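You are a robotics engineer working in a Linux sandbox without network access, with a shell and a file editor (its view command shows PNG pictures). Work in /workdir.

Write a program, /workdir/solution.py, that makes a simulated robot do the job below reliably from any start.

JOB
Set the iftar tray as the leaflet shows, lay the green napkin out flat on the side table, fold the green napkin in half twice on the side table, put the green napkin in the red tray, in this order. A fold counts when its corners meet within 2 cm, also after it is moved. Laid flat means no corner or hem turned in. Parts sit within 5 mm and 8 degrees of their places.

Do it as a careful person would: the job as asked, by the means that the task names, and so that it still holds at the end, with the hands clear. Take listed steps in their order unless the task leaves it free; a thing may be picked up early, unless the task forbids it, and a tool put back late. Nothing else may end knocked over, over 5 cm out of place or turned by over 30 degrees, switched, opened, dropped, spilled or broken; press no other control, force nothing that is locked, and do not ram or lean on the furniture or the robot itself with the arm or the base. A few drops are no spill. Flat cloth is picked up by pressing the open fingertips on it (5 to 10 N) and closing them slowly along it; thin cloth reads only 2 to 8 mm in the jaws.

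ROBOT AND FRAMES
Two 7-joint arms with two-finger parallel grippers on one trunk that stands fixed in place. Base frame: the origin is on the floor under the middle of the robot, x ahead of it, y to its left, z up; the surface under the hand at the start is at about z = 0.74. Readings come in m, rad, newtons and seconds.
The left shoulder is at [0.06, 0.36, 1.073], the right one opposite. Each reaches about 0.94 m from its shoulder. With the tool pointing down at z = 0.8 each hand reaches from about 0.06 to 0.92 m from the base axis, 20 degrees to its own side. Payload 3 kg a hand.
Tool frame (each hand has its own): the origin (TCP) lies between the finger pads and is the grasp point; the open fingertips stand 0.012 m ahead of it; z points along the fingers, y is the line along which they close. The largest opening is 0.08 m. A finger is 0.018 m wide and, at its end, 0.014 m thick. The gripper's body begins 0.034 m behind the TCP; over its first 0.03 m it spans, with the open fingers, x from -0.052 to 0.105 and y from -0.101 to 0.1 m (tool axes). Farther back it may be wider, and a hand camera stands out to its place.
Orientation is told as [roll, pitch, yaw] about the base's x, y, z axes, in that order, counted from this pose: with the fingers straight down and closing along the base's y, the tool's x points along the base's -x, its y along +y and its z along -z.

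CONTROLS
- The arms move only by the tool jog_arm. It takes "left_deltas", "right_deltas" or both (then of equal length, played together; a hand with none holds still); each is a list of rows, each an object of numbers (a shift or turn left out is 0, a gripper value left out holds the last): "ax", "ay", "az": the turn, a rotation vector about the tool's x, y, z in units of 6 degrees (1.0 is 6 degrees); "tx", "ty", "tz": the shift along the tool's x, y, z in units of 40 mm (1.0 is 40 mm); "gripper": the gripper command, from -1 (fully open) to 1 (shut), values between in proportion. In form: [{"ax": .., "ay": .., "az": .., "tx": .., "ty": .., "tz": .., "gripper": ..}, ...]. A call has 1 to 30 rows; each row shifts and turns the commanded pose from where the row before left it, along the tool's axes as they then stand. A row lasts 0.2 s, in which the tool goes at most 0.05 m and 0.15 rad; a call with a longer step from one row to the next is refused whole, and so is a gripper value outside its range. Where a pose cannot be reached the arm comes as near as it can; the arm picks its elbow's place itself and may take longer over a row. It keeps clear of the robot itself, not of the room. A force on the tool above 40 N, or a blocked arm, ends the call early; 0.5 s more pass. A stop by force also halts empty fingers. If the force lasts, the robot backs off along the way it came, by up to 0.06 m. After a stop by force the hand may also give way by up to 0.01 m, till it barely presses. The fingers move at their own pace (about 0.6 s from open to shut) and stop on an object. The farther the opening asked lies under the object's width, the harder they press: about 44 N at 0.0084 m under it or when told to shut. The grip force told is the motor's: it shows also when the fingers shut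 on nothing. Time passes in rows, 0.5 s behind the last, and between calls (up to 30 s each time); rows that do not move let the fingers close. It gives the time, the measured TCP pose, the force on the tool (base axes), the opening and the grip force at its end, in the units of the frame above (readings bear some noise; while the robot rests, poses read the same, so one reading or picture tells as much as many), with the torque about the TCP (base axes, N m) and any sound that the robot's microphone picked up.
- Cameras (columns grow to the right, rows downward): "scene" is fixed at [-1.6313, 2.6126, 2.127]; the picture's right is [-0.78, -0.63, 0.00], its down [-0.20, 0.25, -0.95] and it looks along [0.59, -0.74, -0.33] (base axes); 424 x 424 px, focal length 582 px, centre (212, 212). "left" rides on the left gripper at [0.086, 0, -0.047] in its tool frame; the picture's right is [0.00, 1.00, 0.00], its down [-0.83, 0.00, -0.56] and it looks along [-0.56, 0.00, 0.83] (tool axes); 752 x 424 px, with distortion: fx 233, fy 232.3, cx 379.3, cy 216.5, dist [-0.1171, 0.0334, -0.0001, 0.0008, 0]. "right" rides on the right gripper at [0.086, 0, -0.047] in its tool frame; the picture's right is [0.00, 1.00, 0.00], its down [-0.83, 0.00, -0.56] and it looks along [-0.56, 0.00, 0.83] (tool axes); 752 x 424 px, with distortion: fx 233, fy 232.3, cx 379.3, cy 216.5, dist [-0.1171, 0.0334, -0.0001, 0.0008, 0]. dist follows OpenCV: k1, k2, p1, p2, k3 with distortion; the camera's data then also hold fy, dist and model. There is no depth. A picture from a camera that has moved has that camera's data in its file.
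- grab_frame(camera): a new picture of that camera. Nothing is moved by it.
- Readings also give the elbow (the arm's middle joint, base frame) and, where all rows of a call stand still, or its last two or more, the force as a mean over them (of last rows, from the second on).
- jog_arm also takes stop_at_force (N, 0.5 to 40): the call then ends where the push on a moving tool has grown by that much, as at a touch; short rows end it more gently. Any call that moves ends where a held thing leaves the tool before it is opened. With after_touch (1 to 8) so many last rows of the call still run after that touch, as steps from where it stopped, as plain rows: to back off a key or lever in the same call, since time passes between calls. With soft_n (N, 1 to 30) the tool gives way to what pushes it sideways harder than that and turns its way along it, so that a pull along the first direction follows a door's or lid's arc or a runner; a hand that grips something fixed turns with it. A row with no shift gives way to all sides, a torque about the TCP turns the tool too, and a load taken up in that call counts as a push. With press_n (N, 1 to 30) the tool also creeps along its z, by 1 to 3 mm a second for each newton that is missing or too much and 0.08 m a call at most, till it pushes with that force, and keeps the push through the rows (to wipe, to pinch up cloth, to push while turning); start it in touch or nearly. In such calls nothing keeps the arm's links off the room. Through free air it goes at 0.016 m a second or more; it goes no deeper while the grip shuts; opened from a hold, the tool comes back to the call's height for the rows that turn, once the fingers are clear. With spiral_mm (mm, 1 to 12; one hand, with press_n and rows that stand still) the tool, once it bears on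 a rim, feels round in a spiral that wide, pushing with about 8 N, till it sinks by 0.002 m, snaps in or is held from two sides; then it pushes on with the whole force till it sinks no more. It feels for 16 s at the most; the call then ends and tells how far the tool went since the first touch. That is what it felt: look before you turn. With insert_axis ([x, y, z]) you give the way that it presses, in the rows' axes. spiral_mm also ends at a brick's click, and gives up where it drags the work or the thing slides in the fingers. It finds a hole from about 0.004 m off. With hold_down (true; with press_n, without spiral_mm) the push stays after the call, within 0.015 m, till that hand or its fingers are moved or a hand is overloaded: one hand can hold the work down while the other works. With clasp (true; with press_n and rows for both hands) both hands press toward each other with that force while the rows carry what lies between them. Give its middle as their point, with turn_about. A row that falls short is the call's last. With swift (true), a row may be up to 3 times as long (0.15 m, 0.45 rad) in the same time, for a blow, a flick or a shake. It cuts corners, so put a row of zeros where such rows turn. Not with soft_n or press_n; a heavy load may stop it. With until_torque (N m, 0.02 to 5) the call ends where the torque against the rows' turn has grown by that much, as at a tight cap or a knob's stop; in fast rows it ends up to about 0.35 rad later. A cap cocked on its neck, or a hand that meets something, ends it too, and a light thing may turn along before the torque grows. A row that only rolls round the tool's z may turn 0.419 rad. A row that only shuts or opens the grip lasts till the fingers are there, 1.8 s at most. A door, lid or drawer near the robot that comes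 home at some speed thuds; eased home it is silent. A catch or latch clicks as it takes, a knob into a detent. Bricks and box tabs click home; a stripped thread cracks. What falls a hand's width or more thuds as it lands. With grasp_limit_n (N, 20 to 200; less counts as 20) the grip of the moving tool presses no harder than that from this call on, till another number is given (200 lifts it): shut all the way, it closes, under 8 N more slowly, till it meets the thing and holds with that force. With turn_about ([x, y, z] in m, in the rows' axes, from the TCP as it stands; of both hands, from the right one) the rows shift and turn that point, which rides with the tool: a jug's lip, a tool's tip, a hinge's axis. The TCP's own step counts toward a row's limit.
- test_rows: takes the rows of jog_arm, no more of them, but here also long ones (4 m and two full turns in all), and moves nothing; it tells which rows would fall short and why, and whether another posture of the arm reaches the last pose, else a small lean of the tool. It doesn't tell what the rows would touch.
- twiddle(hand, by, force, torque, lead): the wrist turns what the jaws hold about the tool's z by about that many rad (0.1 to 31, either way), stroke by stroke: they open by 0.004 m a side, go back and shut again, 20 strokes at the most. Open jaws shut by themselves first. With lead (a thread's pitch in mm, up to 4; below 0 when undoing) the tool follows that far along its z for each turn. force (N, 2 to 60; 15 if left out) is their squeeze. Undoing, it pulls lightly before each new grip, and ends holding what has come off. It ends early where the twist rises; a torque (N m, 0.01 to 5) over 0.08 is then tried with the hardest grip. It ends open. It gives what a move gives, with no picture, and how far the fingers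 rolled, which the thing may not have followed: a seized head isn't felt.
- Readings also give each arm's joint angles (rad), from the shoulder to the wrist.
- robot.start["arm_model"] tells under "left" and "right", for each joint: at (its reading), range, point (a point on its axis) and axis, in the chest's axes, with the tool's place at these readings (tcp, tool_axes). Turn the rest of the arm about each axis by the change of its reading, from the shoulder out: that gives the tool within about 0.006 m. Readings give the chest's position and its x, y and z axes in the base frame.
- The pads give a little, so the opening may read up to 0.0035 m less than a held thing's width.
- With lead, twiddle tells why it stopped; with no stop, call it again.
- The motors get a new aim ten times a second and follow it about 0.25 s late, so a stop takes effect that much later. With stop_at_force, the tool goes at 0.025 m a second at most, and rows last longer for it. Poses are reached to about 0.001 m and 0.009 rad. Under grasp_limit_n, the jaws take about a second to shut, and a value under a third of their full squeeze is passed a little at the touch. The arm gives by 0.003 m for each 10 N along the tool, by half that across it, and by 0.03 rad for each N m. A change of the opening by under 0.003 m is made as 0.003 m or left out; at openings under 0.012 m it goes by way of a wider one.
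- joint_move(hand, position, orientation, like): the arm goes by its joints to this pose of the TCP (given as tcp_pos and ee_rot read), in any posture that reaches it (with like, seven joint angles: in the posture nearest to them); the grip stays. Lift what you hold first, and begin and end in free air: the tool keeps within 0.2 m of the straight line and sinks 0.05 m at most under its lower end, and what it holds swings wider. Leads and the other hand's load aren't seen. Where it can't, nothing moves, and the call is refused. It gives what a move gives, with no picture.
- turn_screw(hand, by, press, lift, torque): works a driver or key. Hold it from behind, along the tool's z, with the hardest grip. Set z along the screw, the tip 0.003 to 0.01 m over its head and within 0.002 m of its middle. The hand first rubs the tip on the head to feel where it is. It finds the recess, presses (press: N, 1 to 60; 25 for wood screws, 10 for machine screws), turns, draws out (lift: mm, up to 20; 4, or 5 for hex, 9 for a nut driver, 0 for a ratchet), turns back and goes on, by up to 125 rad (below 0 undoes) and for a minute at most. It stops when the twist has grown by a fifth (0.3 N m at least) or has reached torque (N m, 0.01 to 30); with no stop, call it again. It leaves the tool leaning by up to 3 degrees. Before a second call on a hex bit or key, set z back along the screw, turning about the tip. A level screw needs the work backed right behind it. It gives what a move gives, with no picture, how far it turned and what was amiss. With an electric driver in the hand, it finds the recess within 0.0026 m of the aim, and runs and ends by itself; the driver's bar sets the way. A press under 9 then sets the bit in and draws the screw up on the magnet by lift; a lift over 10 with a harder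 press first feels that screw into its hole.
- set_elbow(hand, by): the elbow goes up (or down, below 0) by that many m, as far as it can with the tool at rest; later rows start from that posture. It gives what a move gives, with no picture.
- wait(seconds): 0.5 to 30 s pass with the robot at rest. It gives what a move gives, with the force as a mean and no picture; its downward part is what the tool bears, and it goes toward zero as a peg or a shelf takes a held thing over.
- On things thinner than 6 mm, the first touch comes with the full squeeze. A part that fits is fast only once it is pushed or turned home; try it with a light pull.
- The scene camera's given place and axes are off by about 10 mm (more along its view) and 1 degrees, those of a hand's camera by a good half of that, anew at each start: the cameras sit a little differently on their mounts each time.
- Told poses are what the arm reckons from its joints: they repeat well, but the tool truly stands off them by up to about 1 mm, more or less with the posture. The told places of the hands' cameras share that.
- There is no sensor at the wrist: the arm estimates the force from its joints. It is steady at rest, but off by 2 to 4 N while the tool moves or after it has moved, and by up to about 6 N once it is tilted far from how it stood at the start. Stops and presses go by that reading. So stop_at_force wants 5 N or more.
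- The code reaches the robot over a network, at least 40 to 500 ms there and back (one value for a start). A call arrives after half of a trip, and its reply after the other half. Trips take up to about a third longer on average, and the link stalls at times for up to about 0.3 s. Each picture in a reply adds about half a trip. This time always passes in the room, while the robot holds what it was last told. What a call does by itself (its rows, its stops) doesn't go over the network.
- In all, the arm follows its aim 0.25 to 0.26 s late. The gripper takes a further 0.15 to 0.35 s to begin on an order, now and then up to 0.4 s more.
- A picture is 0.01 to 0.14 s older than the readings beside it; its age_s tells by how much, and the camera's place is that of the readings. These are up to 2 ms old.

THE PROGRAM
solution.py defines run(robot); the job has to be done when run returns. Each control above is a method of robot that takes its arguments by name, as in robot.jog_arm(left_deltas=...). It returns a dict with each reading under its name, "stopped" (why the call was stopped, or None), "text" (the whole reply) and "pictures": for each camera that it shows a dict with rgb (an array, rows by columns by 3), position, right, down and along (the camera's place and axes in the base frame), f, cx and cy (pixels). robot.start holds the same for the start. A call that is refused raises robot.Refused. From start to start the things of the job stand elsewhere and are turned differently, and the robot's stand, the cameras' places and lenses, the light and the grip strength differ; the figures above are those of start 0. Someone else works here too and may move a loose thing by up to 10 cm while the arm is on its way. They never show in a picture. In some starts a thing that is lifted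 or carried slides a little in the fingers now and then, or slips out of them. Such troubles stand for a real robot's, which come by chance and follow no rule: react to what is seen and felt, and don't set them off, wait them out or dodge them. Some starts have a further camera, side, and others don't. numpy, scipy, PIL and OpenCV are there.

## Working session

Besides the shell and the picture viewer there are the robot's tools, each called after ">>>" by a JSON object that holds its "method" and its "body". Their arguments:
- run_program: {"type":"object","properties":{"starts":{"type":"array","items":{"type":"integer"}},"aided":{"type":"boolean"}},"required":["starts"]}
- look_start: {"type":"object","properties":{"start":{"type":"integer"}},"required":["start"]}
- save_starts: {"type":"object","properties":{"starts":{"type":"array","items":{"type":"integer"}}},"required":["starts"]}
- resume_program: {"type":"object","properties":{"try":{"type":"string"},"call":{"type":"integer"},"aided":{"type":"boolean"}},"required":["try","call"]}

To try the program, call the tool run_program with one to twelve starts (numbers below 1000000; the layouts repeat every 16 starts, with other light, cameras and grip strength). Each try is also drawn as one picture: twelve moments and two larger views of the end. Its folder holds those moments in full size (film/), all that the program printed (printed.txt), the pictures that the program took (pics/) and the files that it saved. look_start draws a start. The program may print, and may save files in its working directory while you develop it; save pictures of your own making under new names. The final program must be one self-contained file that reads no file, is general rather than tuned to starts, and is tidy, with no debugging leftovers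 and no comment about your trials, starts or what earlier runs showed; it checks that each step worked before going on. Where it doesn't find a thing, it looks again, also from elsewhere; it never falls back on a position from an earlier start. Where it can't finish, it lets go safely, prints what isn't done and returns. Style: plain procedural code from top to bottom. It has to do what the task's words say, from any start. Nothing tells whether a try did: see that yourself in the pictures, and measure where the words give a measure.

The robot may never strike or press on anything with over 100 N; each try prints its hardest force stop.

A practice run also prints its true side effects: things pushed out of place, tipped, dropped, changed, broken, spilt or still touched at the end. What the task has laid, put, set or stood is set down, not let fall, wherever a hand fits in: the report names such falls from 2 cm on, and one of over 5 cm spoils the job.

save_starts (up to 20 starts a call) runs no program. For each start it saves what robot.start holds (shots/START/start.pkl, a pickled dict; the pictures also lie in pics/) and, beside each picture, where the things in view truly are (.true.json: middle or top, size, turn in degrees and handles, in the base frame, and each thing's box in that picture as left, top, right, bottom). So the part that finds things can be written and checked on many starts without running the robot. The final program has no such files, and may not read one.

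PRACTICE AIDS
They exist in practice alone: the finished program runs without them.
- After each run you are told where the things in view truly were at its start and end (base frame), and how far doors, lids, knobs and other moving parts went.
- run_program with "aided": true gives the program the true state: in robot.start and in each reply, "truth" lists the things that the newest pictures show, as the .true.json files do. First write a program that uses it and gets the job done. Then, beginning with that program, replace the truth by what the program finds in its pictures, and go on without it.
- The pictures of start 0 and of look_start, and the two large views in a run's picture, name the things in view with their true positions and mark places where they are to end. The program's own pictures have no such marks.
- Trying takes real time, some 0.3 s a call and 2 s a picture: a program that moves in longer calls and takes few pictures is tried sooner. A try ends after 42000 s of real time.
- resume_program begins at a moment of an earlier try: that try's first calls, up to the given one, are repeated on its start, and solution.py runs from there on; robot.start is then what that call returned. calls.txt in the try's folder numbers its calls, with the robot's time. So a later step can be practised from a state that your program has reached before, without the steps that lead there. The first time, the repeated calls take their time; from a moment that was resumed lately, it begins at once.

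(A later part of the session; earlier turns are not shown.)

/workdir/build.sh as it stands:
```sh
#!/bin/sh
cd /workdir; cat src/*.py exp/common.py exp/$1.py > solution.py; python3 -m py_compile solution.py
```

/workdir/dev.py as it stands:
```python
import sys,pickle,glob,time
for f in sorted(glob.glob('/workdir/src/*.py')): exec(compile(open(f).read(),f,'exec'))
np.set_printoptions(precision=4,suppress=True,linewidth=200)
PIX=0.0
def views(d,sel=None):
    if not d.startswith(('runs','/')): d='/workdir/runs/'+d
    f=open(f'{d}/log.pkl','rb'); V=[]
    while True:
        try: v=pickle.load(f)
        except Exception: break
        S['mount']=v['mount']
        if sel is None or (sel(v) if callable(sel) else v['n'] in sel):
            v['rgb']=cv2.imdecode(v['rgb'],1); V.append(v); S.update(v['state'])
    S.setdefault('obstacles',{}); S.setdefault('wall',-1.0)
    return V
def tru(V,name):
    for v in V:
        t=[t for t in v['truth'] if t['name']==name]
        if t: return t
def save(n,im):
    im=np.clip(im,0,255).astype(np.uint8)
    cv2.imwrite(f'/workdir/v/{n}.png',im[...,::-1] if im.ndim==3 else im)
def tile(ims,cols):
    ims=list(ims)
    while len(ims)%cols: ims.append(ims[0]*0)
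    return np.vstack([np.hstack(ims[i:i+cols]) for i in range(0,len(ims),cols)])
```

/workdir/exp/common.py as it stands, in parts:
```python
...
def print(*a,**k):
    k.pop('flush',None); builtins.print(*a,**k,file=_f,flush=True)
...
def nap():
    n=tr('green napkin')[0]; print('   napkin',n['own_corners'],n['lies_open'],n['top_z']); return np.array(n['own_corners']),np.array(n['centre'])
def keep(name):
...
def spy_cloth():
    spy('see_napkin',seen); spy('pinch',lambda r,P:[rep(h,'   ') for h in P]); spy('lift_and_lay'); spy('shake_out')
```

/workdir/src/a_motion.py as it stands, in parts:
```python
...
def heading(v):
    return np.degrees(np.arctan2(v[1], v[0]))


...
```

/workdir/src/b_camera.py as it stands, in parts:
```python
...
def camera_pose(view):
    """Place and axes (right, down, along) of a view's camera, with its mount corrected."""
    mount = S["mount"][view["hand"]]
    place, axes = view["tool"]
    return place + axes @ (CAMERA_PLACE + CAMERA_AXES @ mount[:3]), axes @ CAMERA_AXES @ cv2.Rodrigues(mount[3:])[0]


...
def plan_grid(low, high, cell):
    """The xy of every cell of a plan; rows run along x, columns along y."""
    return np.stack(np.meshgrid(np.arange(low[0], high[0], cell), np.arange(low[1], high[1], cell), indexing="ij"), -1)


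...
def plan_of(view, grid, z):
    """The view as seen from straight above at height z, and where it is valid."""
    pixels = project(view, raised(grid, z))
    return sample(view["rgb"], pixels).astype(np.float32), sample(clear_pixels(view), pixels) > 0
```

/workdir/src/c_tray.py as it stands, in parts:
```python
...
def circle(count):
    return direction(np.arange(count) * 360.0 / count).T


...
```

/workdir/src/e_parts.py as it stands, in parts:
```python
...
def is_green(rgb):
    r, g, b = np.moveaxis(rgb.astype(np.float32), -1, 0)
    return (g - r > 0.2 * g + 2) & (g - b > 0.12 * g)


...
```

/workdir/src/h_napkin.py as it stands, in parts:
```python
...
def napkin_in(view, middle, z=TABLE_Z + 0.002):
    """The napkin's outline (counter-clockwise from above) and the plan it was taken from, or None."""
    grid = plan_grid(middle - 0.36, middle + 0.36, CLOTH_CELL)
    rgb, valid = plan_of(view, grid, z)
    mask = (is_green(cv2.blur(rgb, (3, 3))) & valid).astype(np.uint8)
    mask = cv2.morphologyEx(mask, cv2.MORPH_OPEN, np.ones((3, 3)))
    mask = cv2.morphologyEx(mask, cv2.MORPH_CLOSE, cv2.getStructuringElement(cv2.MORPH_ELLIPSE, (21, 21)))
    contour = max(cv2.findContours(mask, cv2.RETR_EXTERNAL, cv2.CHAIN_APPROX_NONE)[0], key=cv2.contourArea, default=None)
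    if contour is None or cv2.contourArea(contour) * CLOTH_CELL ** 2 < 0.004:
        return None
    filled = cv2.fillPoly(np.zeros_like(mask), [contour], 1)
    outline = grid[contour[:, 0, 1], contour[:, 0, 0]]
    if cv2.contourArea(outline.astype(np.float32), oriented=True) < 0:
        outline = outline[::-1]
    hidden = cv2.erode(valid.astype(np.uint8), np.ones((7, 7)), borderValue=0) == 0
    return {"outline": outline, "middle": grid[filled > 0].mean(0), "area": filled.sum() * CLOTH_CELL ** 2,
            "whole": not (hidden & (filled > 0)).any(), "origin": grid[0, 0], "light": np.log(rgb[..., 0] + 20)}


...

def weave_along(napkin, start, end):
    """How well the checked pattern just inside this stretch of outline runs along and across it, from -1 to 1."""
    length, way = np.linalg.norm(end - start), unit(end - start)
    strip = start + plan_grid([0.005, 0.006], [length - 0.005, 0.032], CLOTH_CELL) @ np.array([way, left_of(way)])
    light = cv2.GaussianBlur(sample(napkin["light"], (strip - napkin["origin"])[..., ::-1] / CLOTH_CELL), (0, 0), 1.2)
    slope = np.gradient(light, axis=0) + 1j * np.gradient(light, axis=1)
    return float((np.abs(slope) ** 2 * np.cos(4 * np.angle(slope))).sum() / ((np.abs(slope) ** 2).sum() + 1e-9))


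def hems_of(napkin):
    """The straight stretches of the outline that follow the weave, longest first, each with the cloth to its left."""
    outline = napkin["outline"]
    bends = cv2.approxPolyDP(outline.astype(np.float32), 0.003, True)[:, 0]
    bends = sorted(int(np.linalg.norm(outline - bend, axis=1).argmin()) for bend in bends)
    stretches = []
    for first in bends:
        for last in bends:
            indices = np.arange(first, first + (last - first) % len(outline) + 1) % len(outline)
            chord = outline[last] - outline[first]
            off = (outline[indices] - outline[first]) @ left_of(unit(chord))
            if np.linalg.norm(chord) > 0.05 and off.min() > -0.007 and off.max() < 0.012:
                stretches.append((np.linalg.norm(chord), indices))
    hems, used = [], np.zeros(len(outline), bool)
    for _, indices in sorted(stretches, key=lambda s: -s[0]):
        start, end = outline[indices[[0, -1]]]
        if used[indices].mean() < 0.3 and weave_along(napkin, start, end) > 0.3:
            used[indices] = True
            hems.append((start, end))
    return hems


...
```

View /workdir/v/a.png

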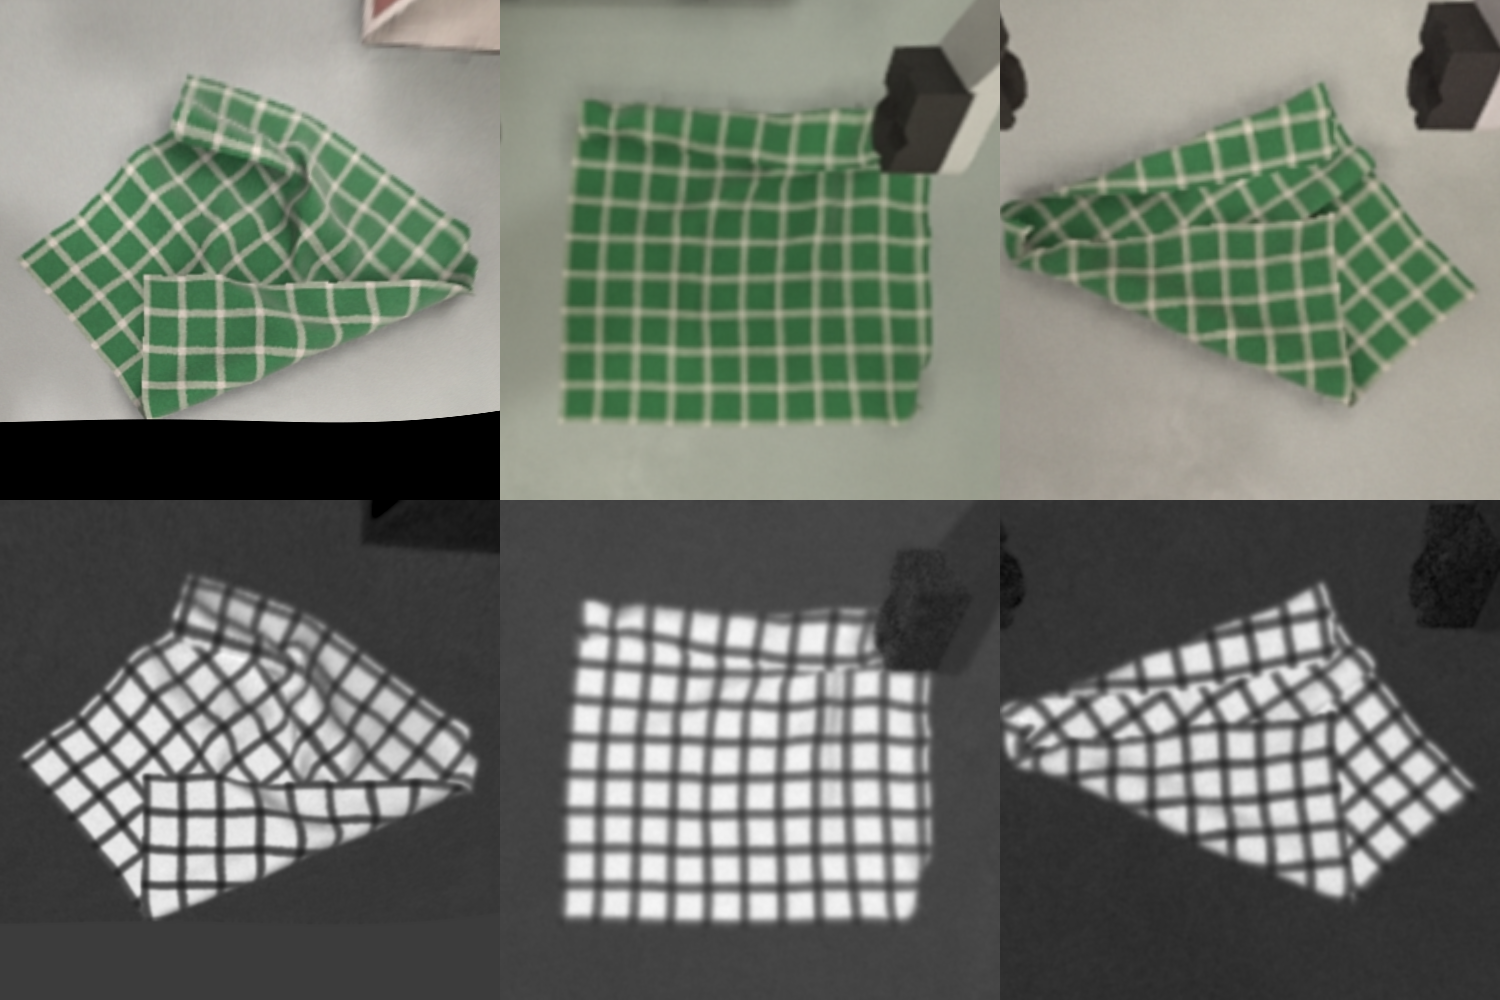

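```bash
cd /workdir && python3 - <<'E'
p='/workdir/src/h_napkin.py'; s=open(p).read()
s=s.replace('''    mask = (is_green(cv2.blur(rgb, (3, 3))) & valid).astype(np.uint8)
''','''    red, green, blue = np.moveaxis(cv2.GaussianBlur(rgb, (0, 0), 0.8), -1, 0)
    greenness = (green - red) / (green + 15)
    plain = np.median(greenness[valid & (np.abs(greenness) < 0.2)])
    mask = ((greenness > plain + 0.12) & (green > blue) & valid).astype(np.uint8)
    mask &= cv2.dilate(cv2.erode((greenness > plain + 0.22).astype(np.uint8), np.ones((5, 5))), np.ones((41, 41)))
''')
s=s.replace('''    """How well the checked pattern just inside this stretch of outline runs along and across it, from -1 to 1."""''','''    """Whether the checked pattern just inside this stretch of outline runs along and across it."""''')
s=s.replace('''    return float((np.abs(slope) ** 2 * np.cos(4 * np.angle(slope))).sum() / ((np.abs(slope) ** 2).sum() + 1e-9))''','''    pattern = (np.abs(slope) ** 2 * np.exp(4j * np.angle(slope))).sum() / ((np.abs(slope) ** 2).sum() + 1e-9)
    return abs(pattern) > 0.3 and abs(np.angle(pattern, deg=True)) / 4 < 6.5''')
s=s.replace("weave_along(napkin, start, end) > 0.3:","weave_along(napkin, start, end):")
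open(p,'w').write(s)
E
./build.sh e6; python3 - <<'E'
from dev import *
for s in (0,1,2,4,6,7,9,11):
  for v in views(f'006_start{s}',lambda v:v['tag']=='survey')[:2 if s in(0,7,9,4) else 1]:
    c=np.array(tru([v],'green napkin')[0]['centre'][:2]); n=napkin_in(v,c); print(s,v['n'],[(int(1000*np.linalg.norm(b-a)),int(heading(b-a))) for a,b in hems_of(n)])
E
```

```text
0 4 [(217, -156), (185, 123), (71, 41)]
0 8 [(55, -42)]
1 4 [(277, 60), (240, -30), (76, 157), (65, -119)]
2 4 [(61, -18)]
4 4 [(226, -19), (201, 53), (124, 140)]
4 8 [(111, 27), (96, 121), (96, -171), (58, -157), (54, -6)]
6 4 [(213, 38), (162, 128), (115, -37)]
7 4 [(212, 44), (125, 136)]
7 8 [(277, 179), (252, -86), (199, 4), (110, 91)]
9 4 [(225, -29), (159, 138), (137, 45), (61, 38)]
9 8 [(224, -177), (201, 100), (142, -80), (66, -28)]
11 4 [(95, 0), (80, 161), (71, 70)]
```

>>> {"method": "run_program", "body": {"starts": [4,1,6,15,9], "aided": true}}

```text
start 4: the program ran to its end; ended at 480 s after 152 calls; force stops 0; side effects: none; picture: runs/008_start4/film.png
truly, at the start (base frame, m): red tray middle [0.424, -0.219, 0.748], turned -97.0 degrees; steel coaster middle [0.376, -0.582, 0.758], turned 56.0 degrees; tea glass middle [0.663, -0.561, 0.767], turned -85.0 degrees; glass cover middle [0.543, -0.46, 0.766], turned -90.0 degrees; date bowl middle [0.398, -0.469, 0.762], turned -90.0 degrees; date middle [0.294, -0.461, 0.759], turned -115.0 degrees; date middle [0.449, -0.606, 0.749], turned 149.0 degrees; date middle [0.479, -0.473, 0.759], turned 92.0 degrees; green napkin middle [0.398, 0.035, 0.757], its own corners [[0.36, 0.022, 0.741], [0.319, 0.079, 0.743], [0.37, 0.103, 0.759], [0.468, -0.062, 0.741]], 31% lying open; side table top [0.625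, -0.265, 0.74], turned -90.0 degrees; red tray top [0.369, -0.213, 0.744], turned -97.0 degrees; wooden board middle [0.433, -0.504, 0.745], turned -90.0 degrees; iftar tray leaflet middle [0.768, -0.273, 0.873], turned -100.0 degrees
truly, at the end (base frame, m): red tray middle [0.424, -0.219, 0.748], turned -97.0 degrees; steel coaster middle [0.376, -0.582, 0.758], turned 56.0 degrees; tea glass middle [0.663, -0.561, 0.767], turned -85.0 degrees; glass cover middle [0.543, -0.46, 0.766], turned -90.0 degrees; date bowl middle [0.398, -0.469, 0.762], turned -90.0 degrees; green napkin middle [0.525, 0.123, 0.743], its own corners [[0.598, 0.276, 0.741], [0.596, -0.025, 0.742], [0.435, -0.027, 0.741], [0.423, 0.256, 0.741]], 75% lying open; side table top [0.625, -0.265, 0.74], turned -90.0 degrees; red tray top [0.369, -0.213, 0.744], turned -97.0 degrees; iftar tray leaflet middle [0.768, -0.273, 0.873], turned -100.0 degrees

start 1: the program ran to its end; ended at 440 s after 148 calls; force stops 0; side effects: none; picture: runs/008_start1/film.png
truly, at the start (base frame, m): red tray middle [0.529, -0.245, 0.748], turned -99.0 degrees; steel coaster middle [0.523, -0.606, 0.755], turned 19.0 degrees; tea glass middle [0.67, -0.584, 0.794], turned -171.0 degrees; glass cover middle [0.64, -0.466, 0.766], turned -90.0 degrees; date bowl middle [0.539, -0.449, 0.762], turned 81.0 degrees; date middle [0.387, -0.608, 0.753], turned 82.0 degrees; date middle [0.45, -0.442, 0.759], turned 133.0 degrees; date middle [0.412, -0.56, 0.759], turned 8.0 degrees; green napkin middle [0.53, -0.015, 0.754], its own corners [[0.491, -0.026, 0.741], [0.456, 0.033, 0.757], [0.534, 0.103, 0.77], [0.599, -0.123, 0.741]], 36% lying open; side table top [0.725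, -0.265, 0.74], turned -90.0 degrees; red tray top [0.475, -0.237, 0.744], turned -99.0 degrees; wooden board middle [0.53, -0.51, 0.745], turned -90.0 degrees; iftar tray leaflet middle [0.834, -0.257, 0.873], turned -86.0 degrees
truly, at the end (base frame, m): red tray middle [0.529, -0.245, 0.748], turned -99.0 degrees; steel coaster middle [0.523, -0.606, 0.755], turned 19.0 degrees; tea glass middle [0.67, -0.584, 0.794], turned -171.0 degrees; glass cover middle [0.64, -0.466, 0.766], turned -90.0 degrees; date bowl middle [0.539, -0.449, 0.762], turned 81.0 degrees; green napkin middle [0.529, 0.107, 0.744], its own corners [[0.393, -0.038, 0.741], [0.623, -0.031, 0.74], [0.681, 0.247, 0.741], [0.41, 0.253, 0.741]], 83% lying open; side table top [0.725, -0.265, 0.74], turned -90.0 degrees; red tray top [0.475, -0.237, 0.744], turned -99.0 degrees

start 6: the program ran to its end; ended at 470 s after 151 calls; force stops 0; side effects: none; picture: runs/008_start6/film.png
truly, at the start (base frame, m): red tray middle [0.49, -0.126, 0.748], turned 171.0 degrees; steel coaster middle [0.455, -0.452, 0.758], turned -90.0 degrees; tea glass middle [0.549, -0.493, 0.794], turned 101.0 degrees; glass cover middle [0.557, -0.357, 0.766], turned -63.0 degrees; date bowl middle [0.284, -0.314, 0.76], turned 87.0 degrees; date middle [0.379, -0.453, 0.759], turned -9.0 degrees; date middle [0.36, -0.513, 0.749], turned -130.0 degrees; date middle [0.284, -0.423, 0.759], turned 14.0 degrees; green napkin middle [0.407, 0.13, 0.757], its own corners [[0.372, 0.108, 0.741], [0.372, 0.176, 0.786], [0.378, 0.209, 0.741], [0.488, 0.058, 0.741]], 29% lying open; side table top [0.625, -0.165, 0.74], turned -90.0 degrees; red tray top [0.498, -0.071, 0.744],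 turned 171.0 degrees; iftar tray leaflet middle [0.794, -0.206, 0.873], turned -84.0 degrees; wooden board middle [0.43, -0.41, 0.745], turned -90.0 degrees
truly, at the end (base frame, m): red tray middle [0.49, -0.126, 0.748], turned 171.0 degrees; steel coaster middle [0.455, -0.452, 0.758], turned -90.0 degrees; tea glass middle [0.549, -0.493, 0.794], turned 101.0 degrees; glass cover middle [0.557, -0.357, 0.766], turned -63.0 degrees; date bowl middle [0.284, -0.314, 0.76], turned 87.0 degrees; date middle [0.379, -0.453, 0.759], turned -9.0 degrees; date middle [0.36, -0.513, 0.749], turned -130.0 degrees; date middle [0.284, -0.423, 0.759], turned 14.0 degrees; green napkin middle [0.459, 0.226, 0.742], its own corners [[0.57, 0.068, 0.741], [0.573, 0.375, 0.741], [0.382, 0.382, 0.741], [0.382, 0.079, 0.742]], 80% lying open; side table top [0.625, -0.165, 0.74], turned -90.0 degrees; red tray top [0.498, -0.071, 0.744], turned 171.0 degrees

start 15: the program ran to its end; ended at 462 s after 149 calls; force stops 0; side effects: none; picture: runs/008_start15/film.png
truly, at the start (base frame, m): red tray middle [0.434, -0.162, 0.748], turned -91.0 degrees; steel coaster middle [0.456, -0.497, 0.758], turned -114.0 degrees; tea glass middle [0.562, -0.529, 0.784], turned -168.0 degrees; glass cover middle [0.565, -0.384, 0.766], turned 6.0 degrees; date bowl middle [0.405, -0.377, 0.762], turned -92.0 degrees; date middle [0.392, -0.511, 0.749], turned 21.0 degrees; date middle [0.482, -0.37, 0.759], turned 81.0 degrees; green napkin middle [0.504, 0.138, 0.754], its own corners [[0.462, 0.11, 0.74], [0.419, 0.164, 0.749], [0.537, 0.28, 0.741], [0.601, 0.047, 0.743]], 39% lying open; side table top [0.625, -0.165, 0.74], turned -90.0 degrees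; red tray top [0.379, -0.161, 0.744], turned -91.0 degrees; wooden board middle [0.439, -0.414, 0.745], turned -92.0 degrees; iftar tray leaflet middle [0.732, -0.181, 0.873], turned -87.0 degrees
truly, at the end (base frame, m): red tray middle [0.434, -0.162, 0.748], turned -91.0 degrees; steel coaster middle [0.456, -0.497, 0.758], turned -114.0 degrees; tea glass middle [0.562, -0.529, 0.784], turned -168.0 degrees; glass cover middle [0.565, -0.384, 0.766], turned 6.0 degrees; date bowl middle [0.405, -0.377, 0.762], turned -92.0 degrees; date middle [0.296, -0.325, 0.759], turned -41.0 degrees; green napkin middle [0.449, 0.224, 0.743], its own corners [[0.573, 0.367, 0.741], [0.549, 0.07, 0.741], [0.367, 0.084, 0.741], [0.357, 0.366, 0.746]], 80% lying open; side table top [0.625, -0.165, 0.74], turned -90.0 degrees; red tray top [0.379, -0.161, 0.744], turned -91.0 degrees

start 9: the program ran to its end; ended at 420 s after 147 calls; force stops 4, the hardest at 88 N; side effects: none; picture: runs/008_start9/film.png
truly, at the start (base frame, m): red tray middle [0.464, 0.047, 0.748], turned -85.0 degrees; steel coaster middle [0.437, -0.306, 0.755], turned 102.0 degrees; tea glass middle [0.65, -0.343, 0.767], turned 63.0 degrees; glass cover middle [0.593, -0.177, 0.763], turned 58.0 degrees; date bowl middle [0.325, -0.202, 0.762], turned 91.0 degrees; date middle [0.484, -0.164, 0.759], turned -14.0 degrees; date middle [0.285, -0.126, 0.759], turned 85.0 degrees; date middle [0.296, -0.326, 0.749], turned -22.0 degrees; green napkin middle [0.424, 0.277, 0.756], its own corners [[0.399, 0.246, 0.741], [0.338, 0.263, 0.75], [0.368, 0.312, 0.744], [0.532, 0.223, 0.741]], 30% lying open; side table top [0.625, 0.035, 0.74], turned -90.0 degrees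; red tray top [0.409, 0.043, 0.744], turned -85.0 degrees; wooden board middle [0.43, -0.21, 0.745], turned -90.0 degrees; iftar tray leaflet middle [0.795, -0.025, 0.873], turned -88.0 degrees
truly, at the end (base frame, m): red tray middle [0.464, 0.047, 0.748], turned -85.0 degrees; steel coaster middle [0.437, -0.306, 0.755], turned 102.0 degrees; glass cover middle [0.593, -0.177, 0.763], turned 58.0 degrees; date bowl middle [0.325, -0.202, 0.762], turned 91.0 degrees; date middle [0.484, -0.164, 0.759], turned -14.0 degrees; date middle [0.285, -0.126, 0.759], turned 85.0 degrees; green napkin middle [0.426, 0.404, 0.75], its own corners [[0.431, 0.459, 0.751], [0.312, 0.355, 0.741], [0.554, 0.337, 0.741], [0.554, 0.452, 0.742]], 45% lying open; side table top [0.625, 0.035, 0.74], turned -90.0 degrees; red tray top [0.409, 0.043, 0.744], turned -85.0 degrees; wooden board middle [0.43, -0.21, 0.745], turned -90.0 degrees; iftar tray leaflet middle [0.795, -0.025, 0.873], turned -88.0 degrees
```

```bash
cd /workdir; cat > naps.py <<'E'
from dev import *
# naps.py RUNNO start start ... : plans of all see_napkin pictures
ims=[]; K=260
for s in sys.argv[2:]:
  for v in views(f'{sys.argv[1]}_start{s}',lambda v:'see_napkin' in v['tag']):
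    n=napkin_in(v,camera_pose(v)[0][:2]); c=n['middle'] if n else camera_pose(v)[0][:2]; r=0.23 if not n or np.ptp(n['outline'],axis=0).max()>0.24 else 0.15; cell=2*r/K
    g=plan_grid(c-r,c+r+0.01,cell)[:K,:K]; im=plan_of(v,g,0.742)[0].copy(); px=lambda p:((p-g[0,0])/cell).astype(np.int32)[::-1].tolist()
    for a,b in (hems_of(n) if n else []): cv2.line(im,px(a),px(b),(0,0,255),1)
    for k in (v['truth'] and tru([v],'green napkin') or [{'own_corners':[]}])[0]['own_corners']: cv2.circle(im,px(k[:2]),4,(255,0,0),1)
    im=im[::-1,::-1].copy(); cv2.putText(im,f"{s} {v['n']}",(5,18),0,0.6,(255,255,0),2); ims.append(im)
save('a',tile(ims,6))
E
python3 naps.py 008 4 1 6 15 9; for s in 4 1 6 15 9; do echo == $s; grep -E "^(pinch|lift_and|shake|KEPT|Trace|.*Error)|!" runs/008_start$s/log.txt | grep -v "pinch.*True" | cut -c1-170; done
```

```text
== 4
    ! 10 jog_arm right hand out of reach, approached as far as the arm can: row 7 (row 7: the arm would meet the other arm; short by 0.008 m and 0.017 rad)
shake_out call 20 t 56.2: {..} [0.49  0.125] 0 -> True
lift_and_lay call 32 t 98.7: [0.5484 0.1755] 124.5985 0.2344 0.33 [0.62  0.125] 90 -1 -> True
lift_and_lay call 44 t 140.8: [0.388 0.1  ] 90.0 0.252 0.33 [0.36  0.125] 90 1 -> True
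lift_and_lay call 56 t 174.5: [0.595  0.1365] 90.0 0.253 0.33 [0.62  0.125] 90 -1 -> True
lift_and_lay call 68 t 212.8: [0.4145 0.1211] 90.1897 0.274 0.33 [0.36  0.125] 90 1 -> True
lift_and_lay call 80 t 251.9: [0.5711 0.141 ] 86.1308 0.1795 0.33 [0.62  0.125] 90 -1 -> True
lift_and_lay call 92 t 291.0: [0.3955 0.0545] 88.6739 0.1881 0.33 [0.36  0.125] 90 1 -> True
lift_and_lay call 104 t 329.4: [0.5806 0.1967] 94.5835 0.2098 0.33 [0.62  0.125] 90 -1 -> True
lift_and_lay call 116 t 366.0: [0.416  0.1043] 89.5979 0.257 0.33 [0.36  0.125] 90 1 -> True
lift_and_lay call 128 t 403.2: [0.5465 0.1271] 89.809 0.272 0.33 [0.62  0.125] 90 -1 -> True
lift_and_lay call 140 t 440.9: [0.432  0.1179] 89.6155 0.27 0.33 [0.36  0.125] 90 1 -> True
lift_and_lay call 152 t 479.7: [0.5465 0.1279] 89.0546 0.275 0.33 [0.62  0.125] 90 -1 -> True
KEPT flat at call 152
== 1
shake_out call 18 t 46.1: {..} [0.525 0.125] 0 -> True
lift_and_lay call 30 t 88.2: [0.4964 0.1231] 163.1786 0.1517 0.33 [0.395 0.125] 90 1 -> True
lift_and_lay call 42 t 125.5: [0.4837 0.2003] 145.9992 0.2277 0.33 [0.655 0.125] 90 -1 -> True
lift_and_lay call 54 t 161.1: [0.4185 0.1391] 90.2032 0.254 0.33 [0.395 0.125] 90 1 -> True
lift_and_lay call 66 t 197.2: [0.6325 0.1298] 91.9021 0.2431 0.33 [0.655 0.125] 90 -1 -> True
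lift_and_lay call 78 t 233.4: [0.424  0.1249] 92.3695 0.2622 0.33 [0.395 0.125] 90 1 -> True
lift_and_lay call 90 t 269.4: [0.6115 0.1238] 86.6566 0.2635 0.33 [0.655 0.125] 90 -1 -> True
lift_and_lay call 102 t 307.6: [0.422  0.1205] 90.0 0.261 0.33 [0.395 0.125] 90 1 -> True
lift_and_lay call 114 t 343.4: [0.623  0.1346] 89.6116 0.267 0.33 [0.655 0.125] 90 -1 -> True
lift_and_lay call 126 t 378.6: [0.446 0.086] 90.0 0.21 0.33 [0.395 0.125] 90 1 -> True
lift_and_lay call 138 t 413.9: [0.6095 0.1629] 90.1923 0.27 0.33 [0.655 0.125] 90 -1 -> True
pinch call 146 t 436.7: {..} -> False
lift_and_lay call 148 t 439.6: [0.4255 0.0702] 92.9985 0.1823 0.33 [0.395 0.125] 90 1 -> False
KEPT flat at call 148
== 6
    ! 10 jog_arm right hand out of reach, approached as far as the arm can: row 5 (row 5: the arm would meet the other arm; short by 0.014 m and 0.035 rad)
shake_out call 19 t 43.9: {..} [0.49  0.225] 0 -> True
lift_and_lay call 31 t 87.0: [0.4167 0.2156] 163.5847 0.2232 0.33 [0.36  0.225] 90 1 -> True
lift_and_lay call 43 t 122.3: [0.5683 0.2442] 99.8411 0.1709 0.33 [0.62  0.225] 90 -1 -> True
lift_and_lay call 55 t 162.6: [0.4105 0.231 ] 88.6498 0.2691 0.33 [0.36  0.225] 90 1 -> True
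lift_and_lay call 67 t 203.8: [0.578  0.2235] 91.2103 0.2561 0.33 [0.62  0.225] 90 -1 -> True
lift_and_lay call 79 t 242.2: [0.4035 0.2244] 90.9548 0.272 0.33 [0.36  0.225] 90 1 -> True
lift_and_lay call 91 t 278.3: [0.577  0.2262] 90.8214 0.251 0.33 [0.62  0.225] 90 -1 -> True
lift_and_lay call 103 t 324.9: [0.4015 0.2291] 90.191 0.272 0.33 [0.36  0.225] 90 1 -> True
lift_and_lay call 115 t 360.2: [0.5565 0.2218] 90.5617 0.278 0.33 [0.62  0.225] 90 -1 -> True
lift_and_lay call 127 t 396.6: [0.419  0.2301] 90.3845 0.27 0.33 [0.36  0.225] 90 1 -> True
lift_and_lay call 139 t 434.0: [0.561  0.2185] 90.0 0.275 0.33 [0.62  0.225] 90 -1 -> True
lift_and_lay call 151 t 470.2: [0.417  0.2293] 90.7639 0.272 0.33 [0.36  0.225] 90 1 -> True
KEPT flat at call 151
== 15
    ! 10 jog_arm right hand out of reach, approached as far as the arm can: row 8 (row 8: the arm would meet the other arm; short by 0.039 m and 0.087 rad)
pinch call 16 t 38.8: {..} -> False
shake_out call 18 t 41.6: {..} [0.49  0.225] 0 -> False
shake_out call 29 t 76.3: {..} [0.49  0.225] 1 -> True
lift_and_lay call 41 t 116.4: [0.422  0.1701] 34.5698 0.1165 0.33 [0.62  0.225] 90 -1 -> True
    ! 53 jog_arm left hand out of reach, approached as far as the arm can: row 1 (row 1: the arm would meet the robot's body; short by 0.008 m and 0.0 rad)
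lift_and_lay call 53 t 156.9: [0.503  0.1625] 178.8115 0.2131 0.33 [0.36  0.225] 90 1 -> True
lift_and_lay call 65 t 196.9: [0.595  0.2446] 90.924 0.22 0.33 [0.62  0.225] 90 -1 -> True
    ! 77 jog_arm left hand out of reach, approached as far as the arm can: row 1 (row 1: the arm would meet the robot's body; short by 0.009 m and 0.0 rad)
lift_and_lay call 77 t 232.1: [0.3865 0.1967] 90.6205 0.249 0.33 [0.36  0.225] 90 1 -> True
lift_and_lay call 89 t 270.5: [0.5955 0.2464] 90.2339 0.217 0.33 [0.62  0.225] 90 -1 -> True
    ! 101 jog_arm left hand out of reach, approached as far as the arm can: row 2 (row 2: the arm would meet the robot's body; short by 0.026 m and 0.0 rad)
lift_and_lay call 101 t 306.9: [0.4145 0.2053] 93.332 0.2645 0.33 [0.36  0.225] 90 1 -> True
lift_and_lay call 113 t 347.6: [0.568  0.2184] 87.5372 0.2513 0.33 [0.62  0.225] 90 -1 -> True
lift_and_lay call 125 t 385.1: [0.4205 0.2259] 90.958 0.271 0.33 [0.36  0.225] 90 1 -> True
lift_and_lay call 137 t 422.7: [0.5715 0.2175] 87.4937 0.2693 0.33 [0.62  0.225] 90 -1 -> True
lift_and_lay call 149 t 462.1: [0.4135 0.2155] 92.5756 0.2613 0.33 [0.36  0.225] 90 1 -> True
KEPT flat at call 149
== 9
    ! 10 jog_arm right hand out of reach, approached as far as the arm can: row 8 (row 8: the arm would meet the other arm; short by 0.007 m and 0.017 rad)
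shake_out call 22 t 47.9: {..} [0.49  0.425] 0 -> True
shake_out call 34 t 86.0: {..} [0.49  0.425] 0 -> True
shake_out call 46 t 123.0: {..} [0.49  0.425] 0 -> True
shake_out call 57 t 151.9: {..} [0.49  0.425] 0 -> True
    ! 64 jog_arm stops so far: 1, the hardest at 49 N | stopped in row 9 (left hand): the force on the tool passed its limit at 49 N (the readings are from after the stop
    ! 65 jog_arm stops so far: 1, the hardest at 49 N
pinch call 65 t 177.3: {..} -> False
    ! 66 jog_arm stops so far: 1, the hardest at 49 N
    ! 67 jog_arm stops so far: 1, the hardest at 49 N
shake_out call 67 t 180.2: {..} [0.49  0.425] 0 -> False
    ! 68 jog_arm stops so far: 1, the hardest at 49 N
    ! 69 jog_arm stops so far: 1, the hardest at 49 N
    ! 71 jog_arm stops so far: 1, the hardest at 49 N
    ! 72 jog_arm stops so far: 1, the hardest at 49 N
    ! 73 jog_arm stops so far: 1, the hardest at 49 N
    ! 74 jog_arm stops so far: 1, the hardest at 49 N
    ! 75 jog_arm stops so far: 1, the hardest at 49 N
    ! 76 jog_arm stops so far: 1, the hardest at 49 N
    ! 77 jog_arm stops so far: 2, the hardest at 49 N | stopped in row 1 (left hand): the force on the tool passed its limit at 48 N (the readings are from after the stop
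    ! 78 jog_arm stops so far: 2, the hardest at 49 N
shake_out call 78 t 216.8: {..} [0.49  0.425] 1 -> True
    ! 79 jog_arm stops so far: 2, the hardest at 49 N
    ! 80 jog_arm stops so far: 2, the hardest at 49 N
    ! 81 jog_arm stops so far: 2, the hardest at 49 N
    ! 83 jog_arm stops so far: 2, the hardest at 49 N
    ! 84 jog_arm stops so far: 3, the hardest at 88 N | stopped in row 3 (left hand): the force on the tool passed its limit at 88 N (the readings are from after the stop
    ! 85 jog_arm stops so far: 3, the hardest at 88 N
    ! 86 jog_arm stops so far: 3, the hardest at 88 N
    ! 87 jog_arm stops so far: 3, the hardest at 88 N
    ! 88 jog_arm stops so far: 3, the hardest at 88 N
    ! 89 jog_arm stops so far: 3, the hardest at 88 N
    ! 90 jog_arm stops so far: 3, the hardest at 88 N
shake_out call 90 t 250.0: {..} [0.49  0.425] 0 -> True
    ! 91 jog_arm stops so far: 3, the hardest at 88 N
    ! 92 jog_arm stops so far: 3, the hardest at 88 N
    ! 94 jog_arm stops so far: 3, the hardest at 88 N
    ! 95 jog_arm stops so far: 3, the hardest at 88 N
    ! 96 jog_arm stops so far: 3, the hardest at 88 N
    ! 97 jog_arm stops so far: 3, the hardest at 88 N
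    ! 98 jog_arm stops so far: 3, the hardest at 88 N
    ! 99 jog_arm stops so far: 3, the hardest at 88 N
    ! 100 jog_arm stops so far: 3, the hardest at 88 N
    ! 101 jog_arm stops so far: 3, the hardest at 88 N
shake_out call 101 t 283.2: {..} [0.49  0.425] 0 -> True
    ! 102 jog_arm stops so far: 3, the hardest at 88 N
    ! 103 jog_arm stops so far: 3, the hardest at 88 N
    ! 104 jog_arm stops so far: 3, the hardest at 88 N
    ! 106 jog_arm stops so far: 3, the hardest at 88 N
    ! 107 jog_arm stops so far: 3, the hardest at 88 N
    ! 108 jog_arm stops so far: 3, the hardest at 88 N
    ! 109 jog_arm stops so far: 3, the hardest at 88 N
pinch call 109 t 304.1: {..} -> False
    ! 110 jog_arm stops so far: 3, the hardest at 88 N
    ! 111 jog_arm stops so far: 3, the hardest at 88 N
shake_out call 111 t 307.0: {..} [0.49  0.425] 0 -> False
    ! 112 jog_arm stops so far: 3, the hardest at 88 N
    ! 113 jog_arm stops so far: 3, the hardest at 88 N
    ! 115 jog_arm stops so far: 3, the hardest at 88 N
    ! 116 jog_arm stops so far: 3, the hardest at 88 N
    ! 117 jog_arm stops so far: 3, the hardest at 88 N
    ! 118 jog_arm stops so far: 3, the hardest at 88 N
    ! 119 jog_arm stops so far: 3, the hardest at 88 N
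    ! 120 jog_arm stops so far: 3, the hardest at 88 N
    ! 121 jog_arm stops so far: 3, the hardest at 88 N
    ! 122 jog_arm stops so far: 3, the hardest at 88 N
shake_out call 122 t 340.7: {..} [0.49  0.425] 1 -> True
    ! 123 jog_arm stops so far: 3, the hardest at 88 N
    ! 124 jog_arm stops so far: 3, the hardest at 88 N
    ! 125 jog_arm stops so far: 3, the hardest at 88 N
    ! 127 jog_arm stops so far: 3, the hardest at 88 N
    ! 128 jog_arm stops so far: 3, the hardest at 88 N
    ! 129 jog_arm stops so far: 4, the hardest at 88 N | stopped in row 3 (left hand): the force on the tool passed its limit at 79 N (the readings are from after the sto
    ! 130 jog_arm stops so far: 4, the hardest at 88 N
    ! 131 jog_arm stops so far: 4, the hardest at 88 N
    ! 132 jog_arm right hand out of reach, approached as far as the arm can: row 21 (row 21: the arm is stretched; short by 0.006 m and 0.052 rad) | stops so far: 4, the 
    ! 133 jog_arm right hand out of reach, approached as far as the arm can: row 1 (row 1: the arm is stretched; short by 0.013 m and 0.07 rad) | stops so far: 4, the har
    ! 134 jog_arm right hand out of reach, approached as far as the arm can: row 1 (row 1: the arm is stretched; short by 0.009 m and 0.07 rad) | stops so far: 4, the har
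    ! 135 jog_arm stops so far: 4, the hardest at 88 N
    ! 136 jog_arm stops so far: 4, the hardest at 88 N
lift_and_lay call 136 t 383.6: [0.3719 0.3841] 163.1588 0.1653 0.33 [0.36  0.425] 90 1 -> True
    ! 137 jog_arm stops so far: 4, the hardest at 88 N
    ! 138 jog_arm stops so far: 4, the hardest at 88 N
    ! 140 jog_arm stops so far: 4, the hardest at 88 N
    ! 141 jog_arm stops so far: 4, the hardest at 88 N
    ! 142 jog_arm stops so far: 4, the hardest at 88 N
    ! 143 jog_arm stops so far: 4, the hardest at 88 N
    ! 144 jog_arm stops so far: 4, the hardest at 88 N
    ! 145 jog_arm stops so far: 4, the hardest at 88 N
    ! 146 jog_arm stops so far: 4, the hardest at 88 N
    ! 147 jog_arm stops so far: 4, the hardest at 88 N
shake_out call 147 t 420.2: {..} [0.49  0.425] 0 -> True
KEPT flat at call 147
```

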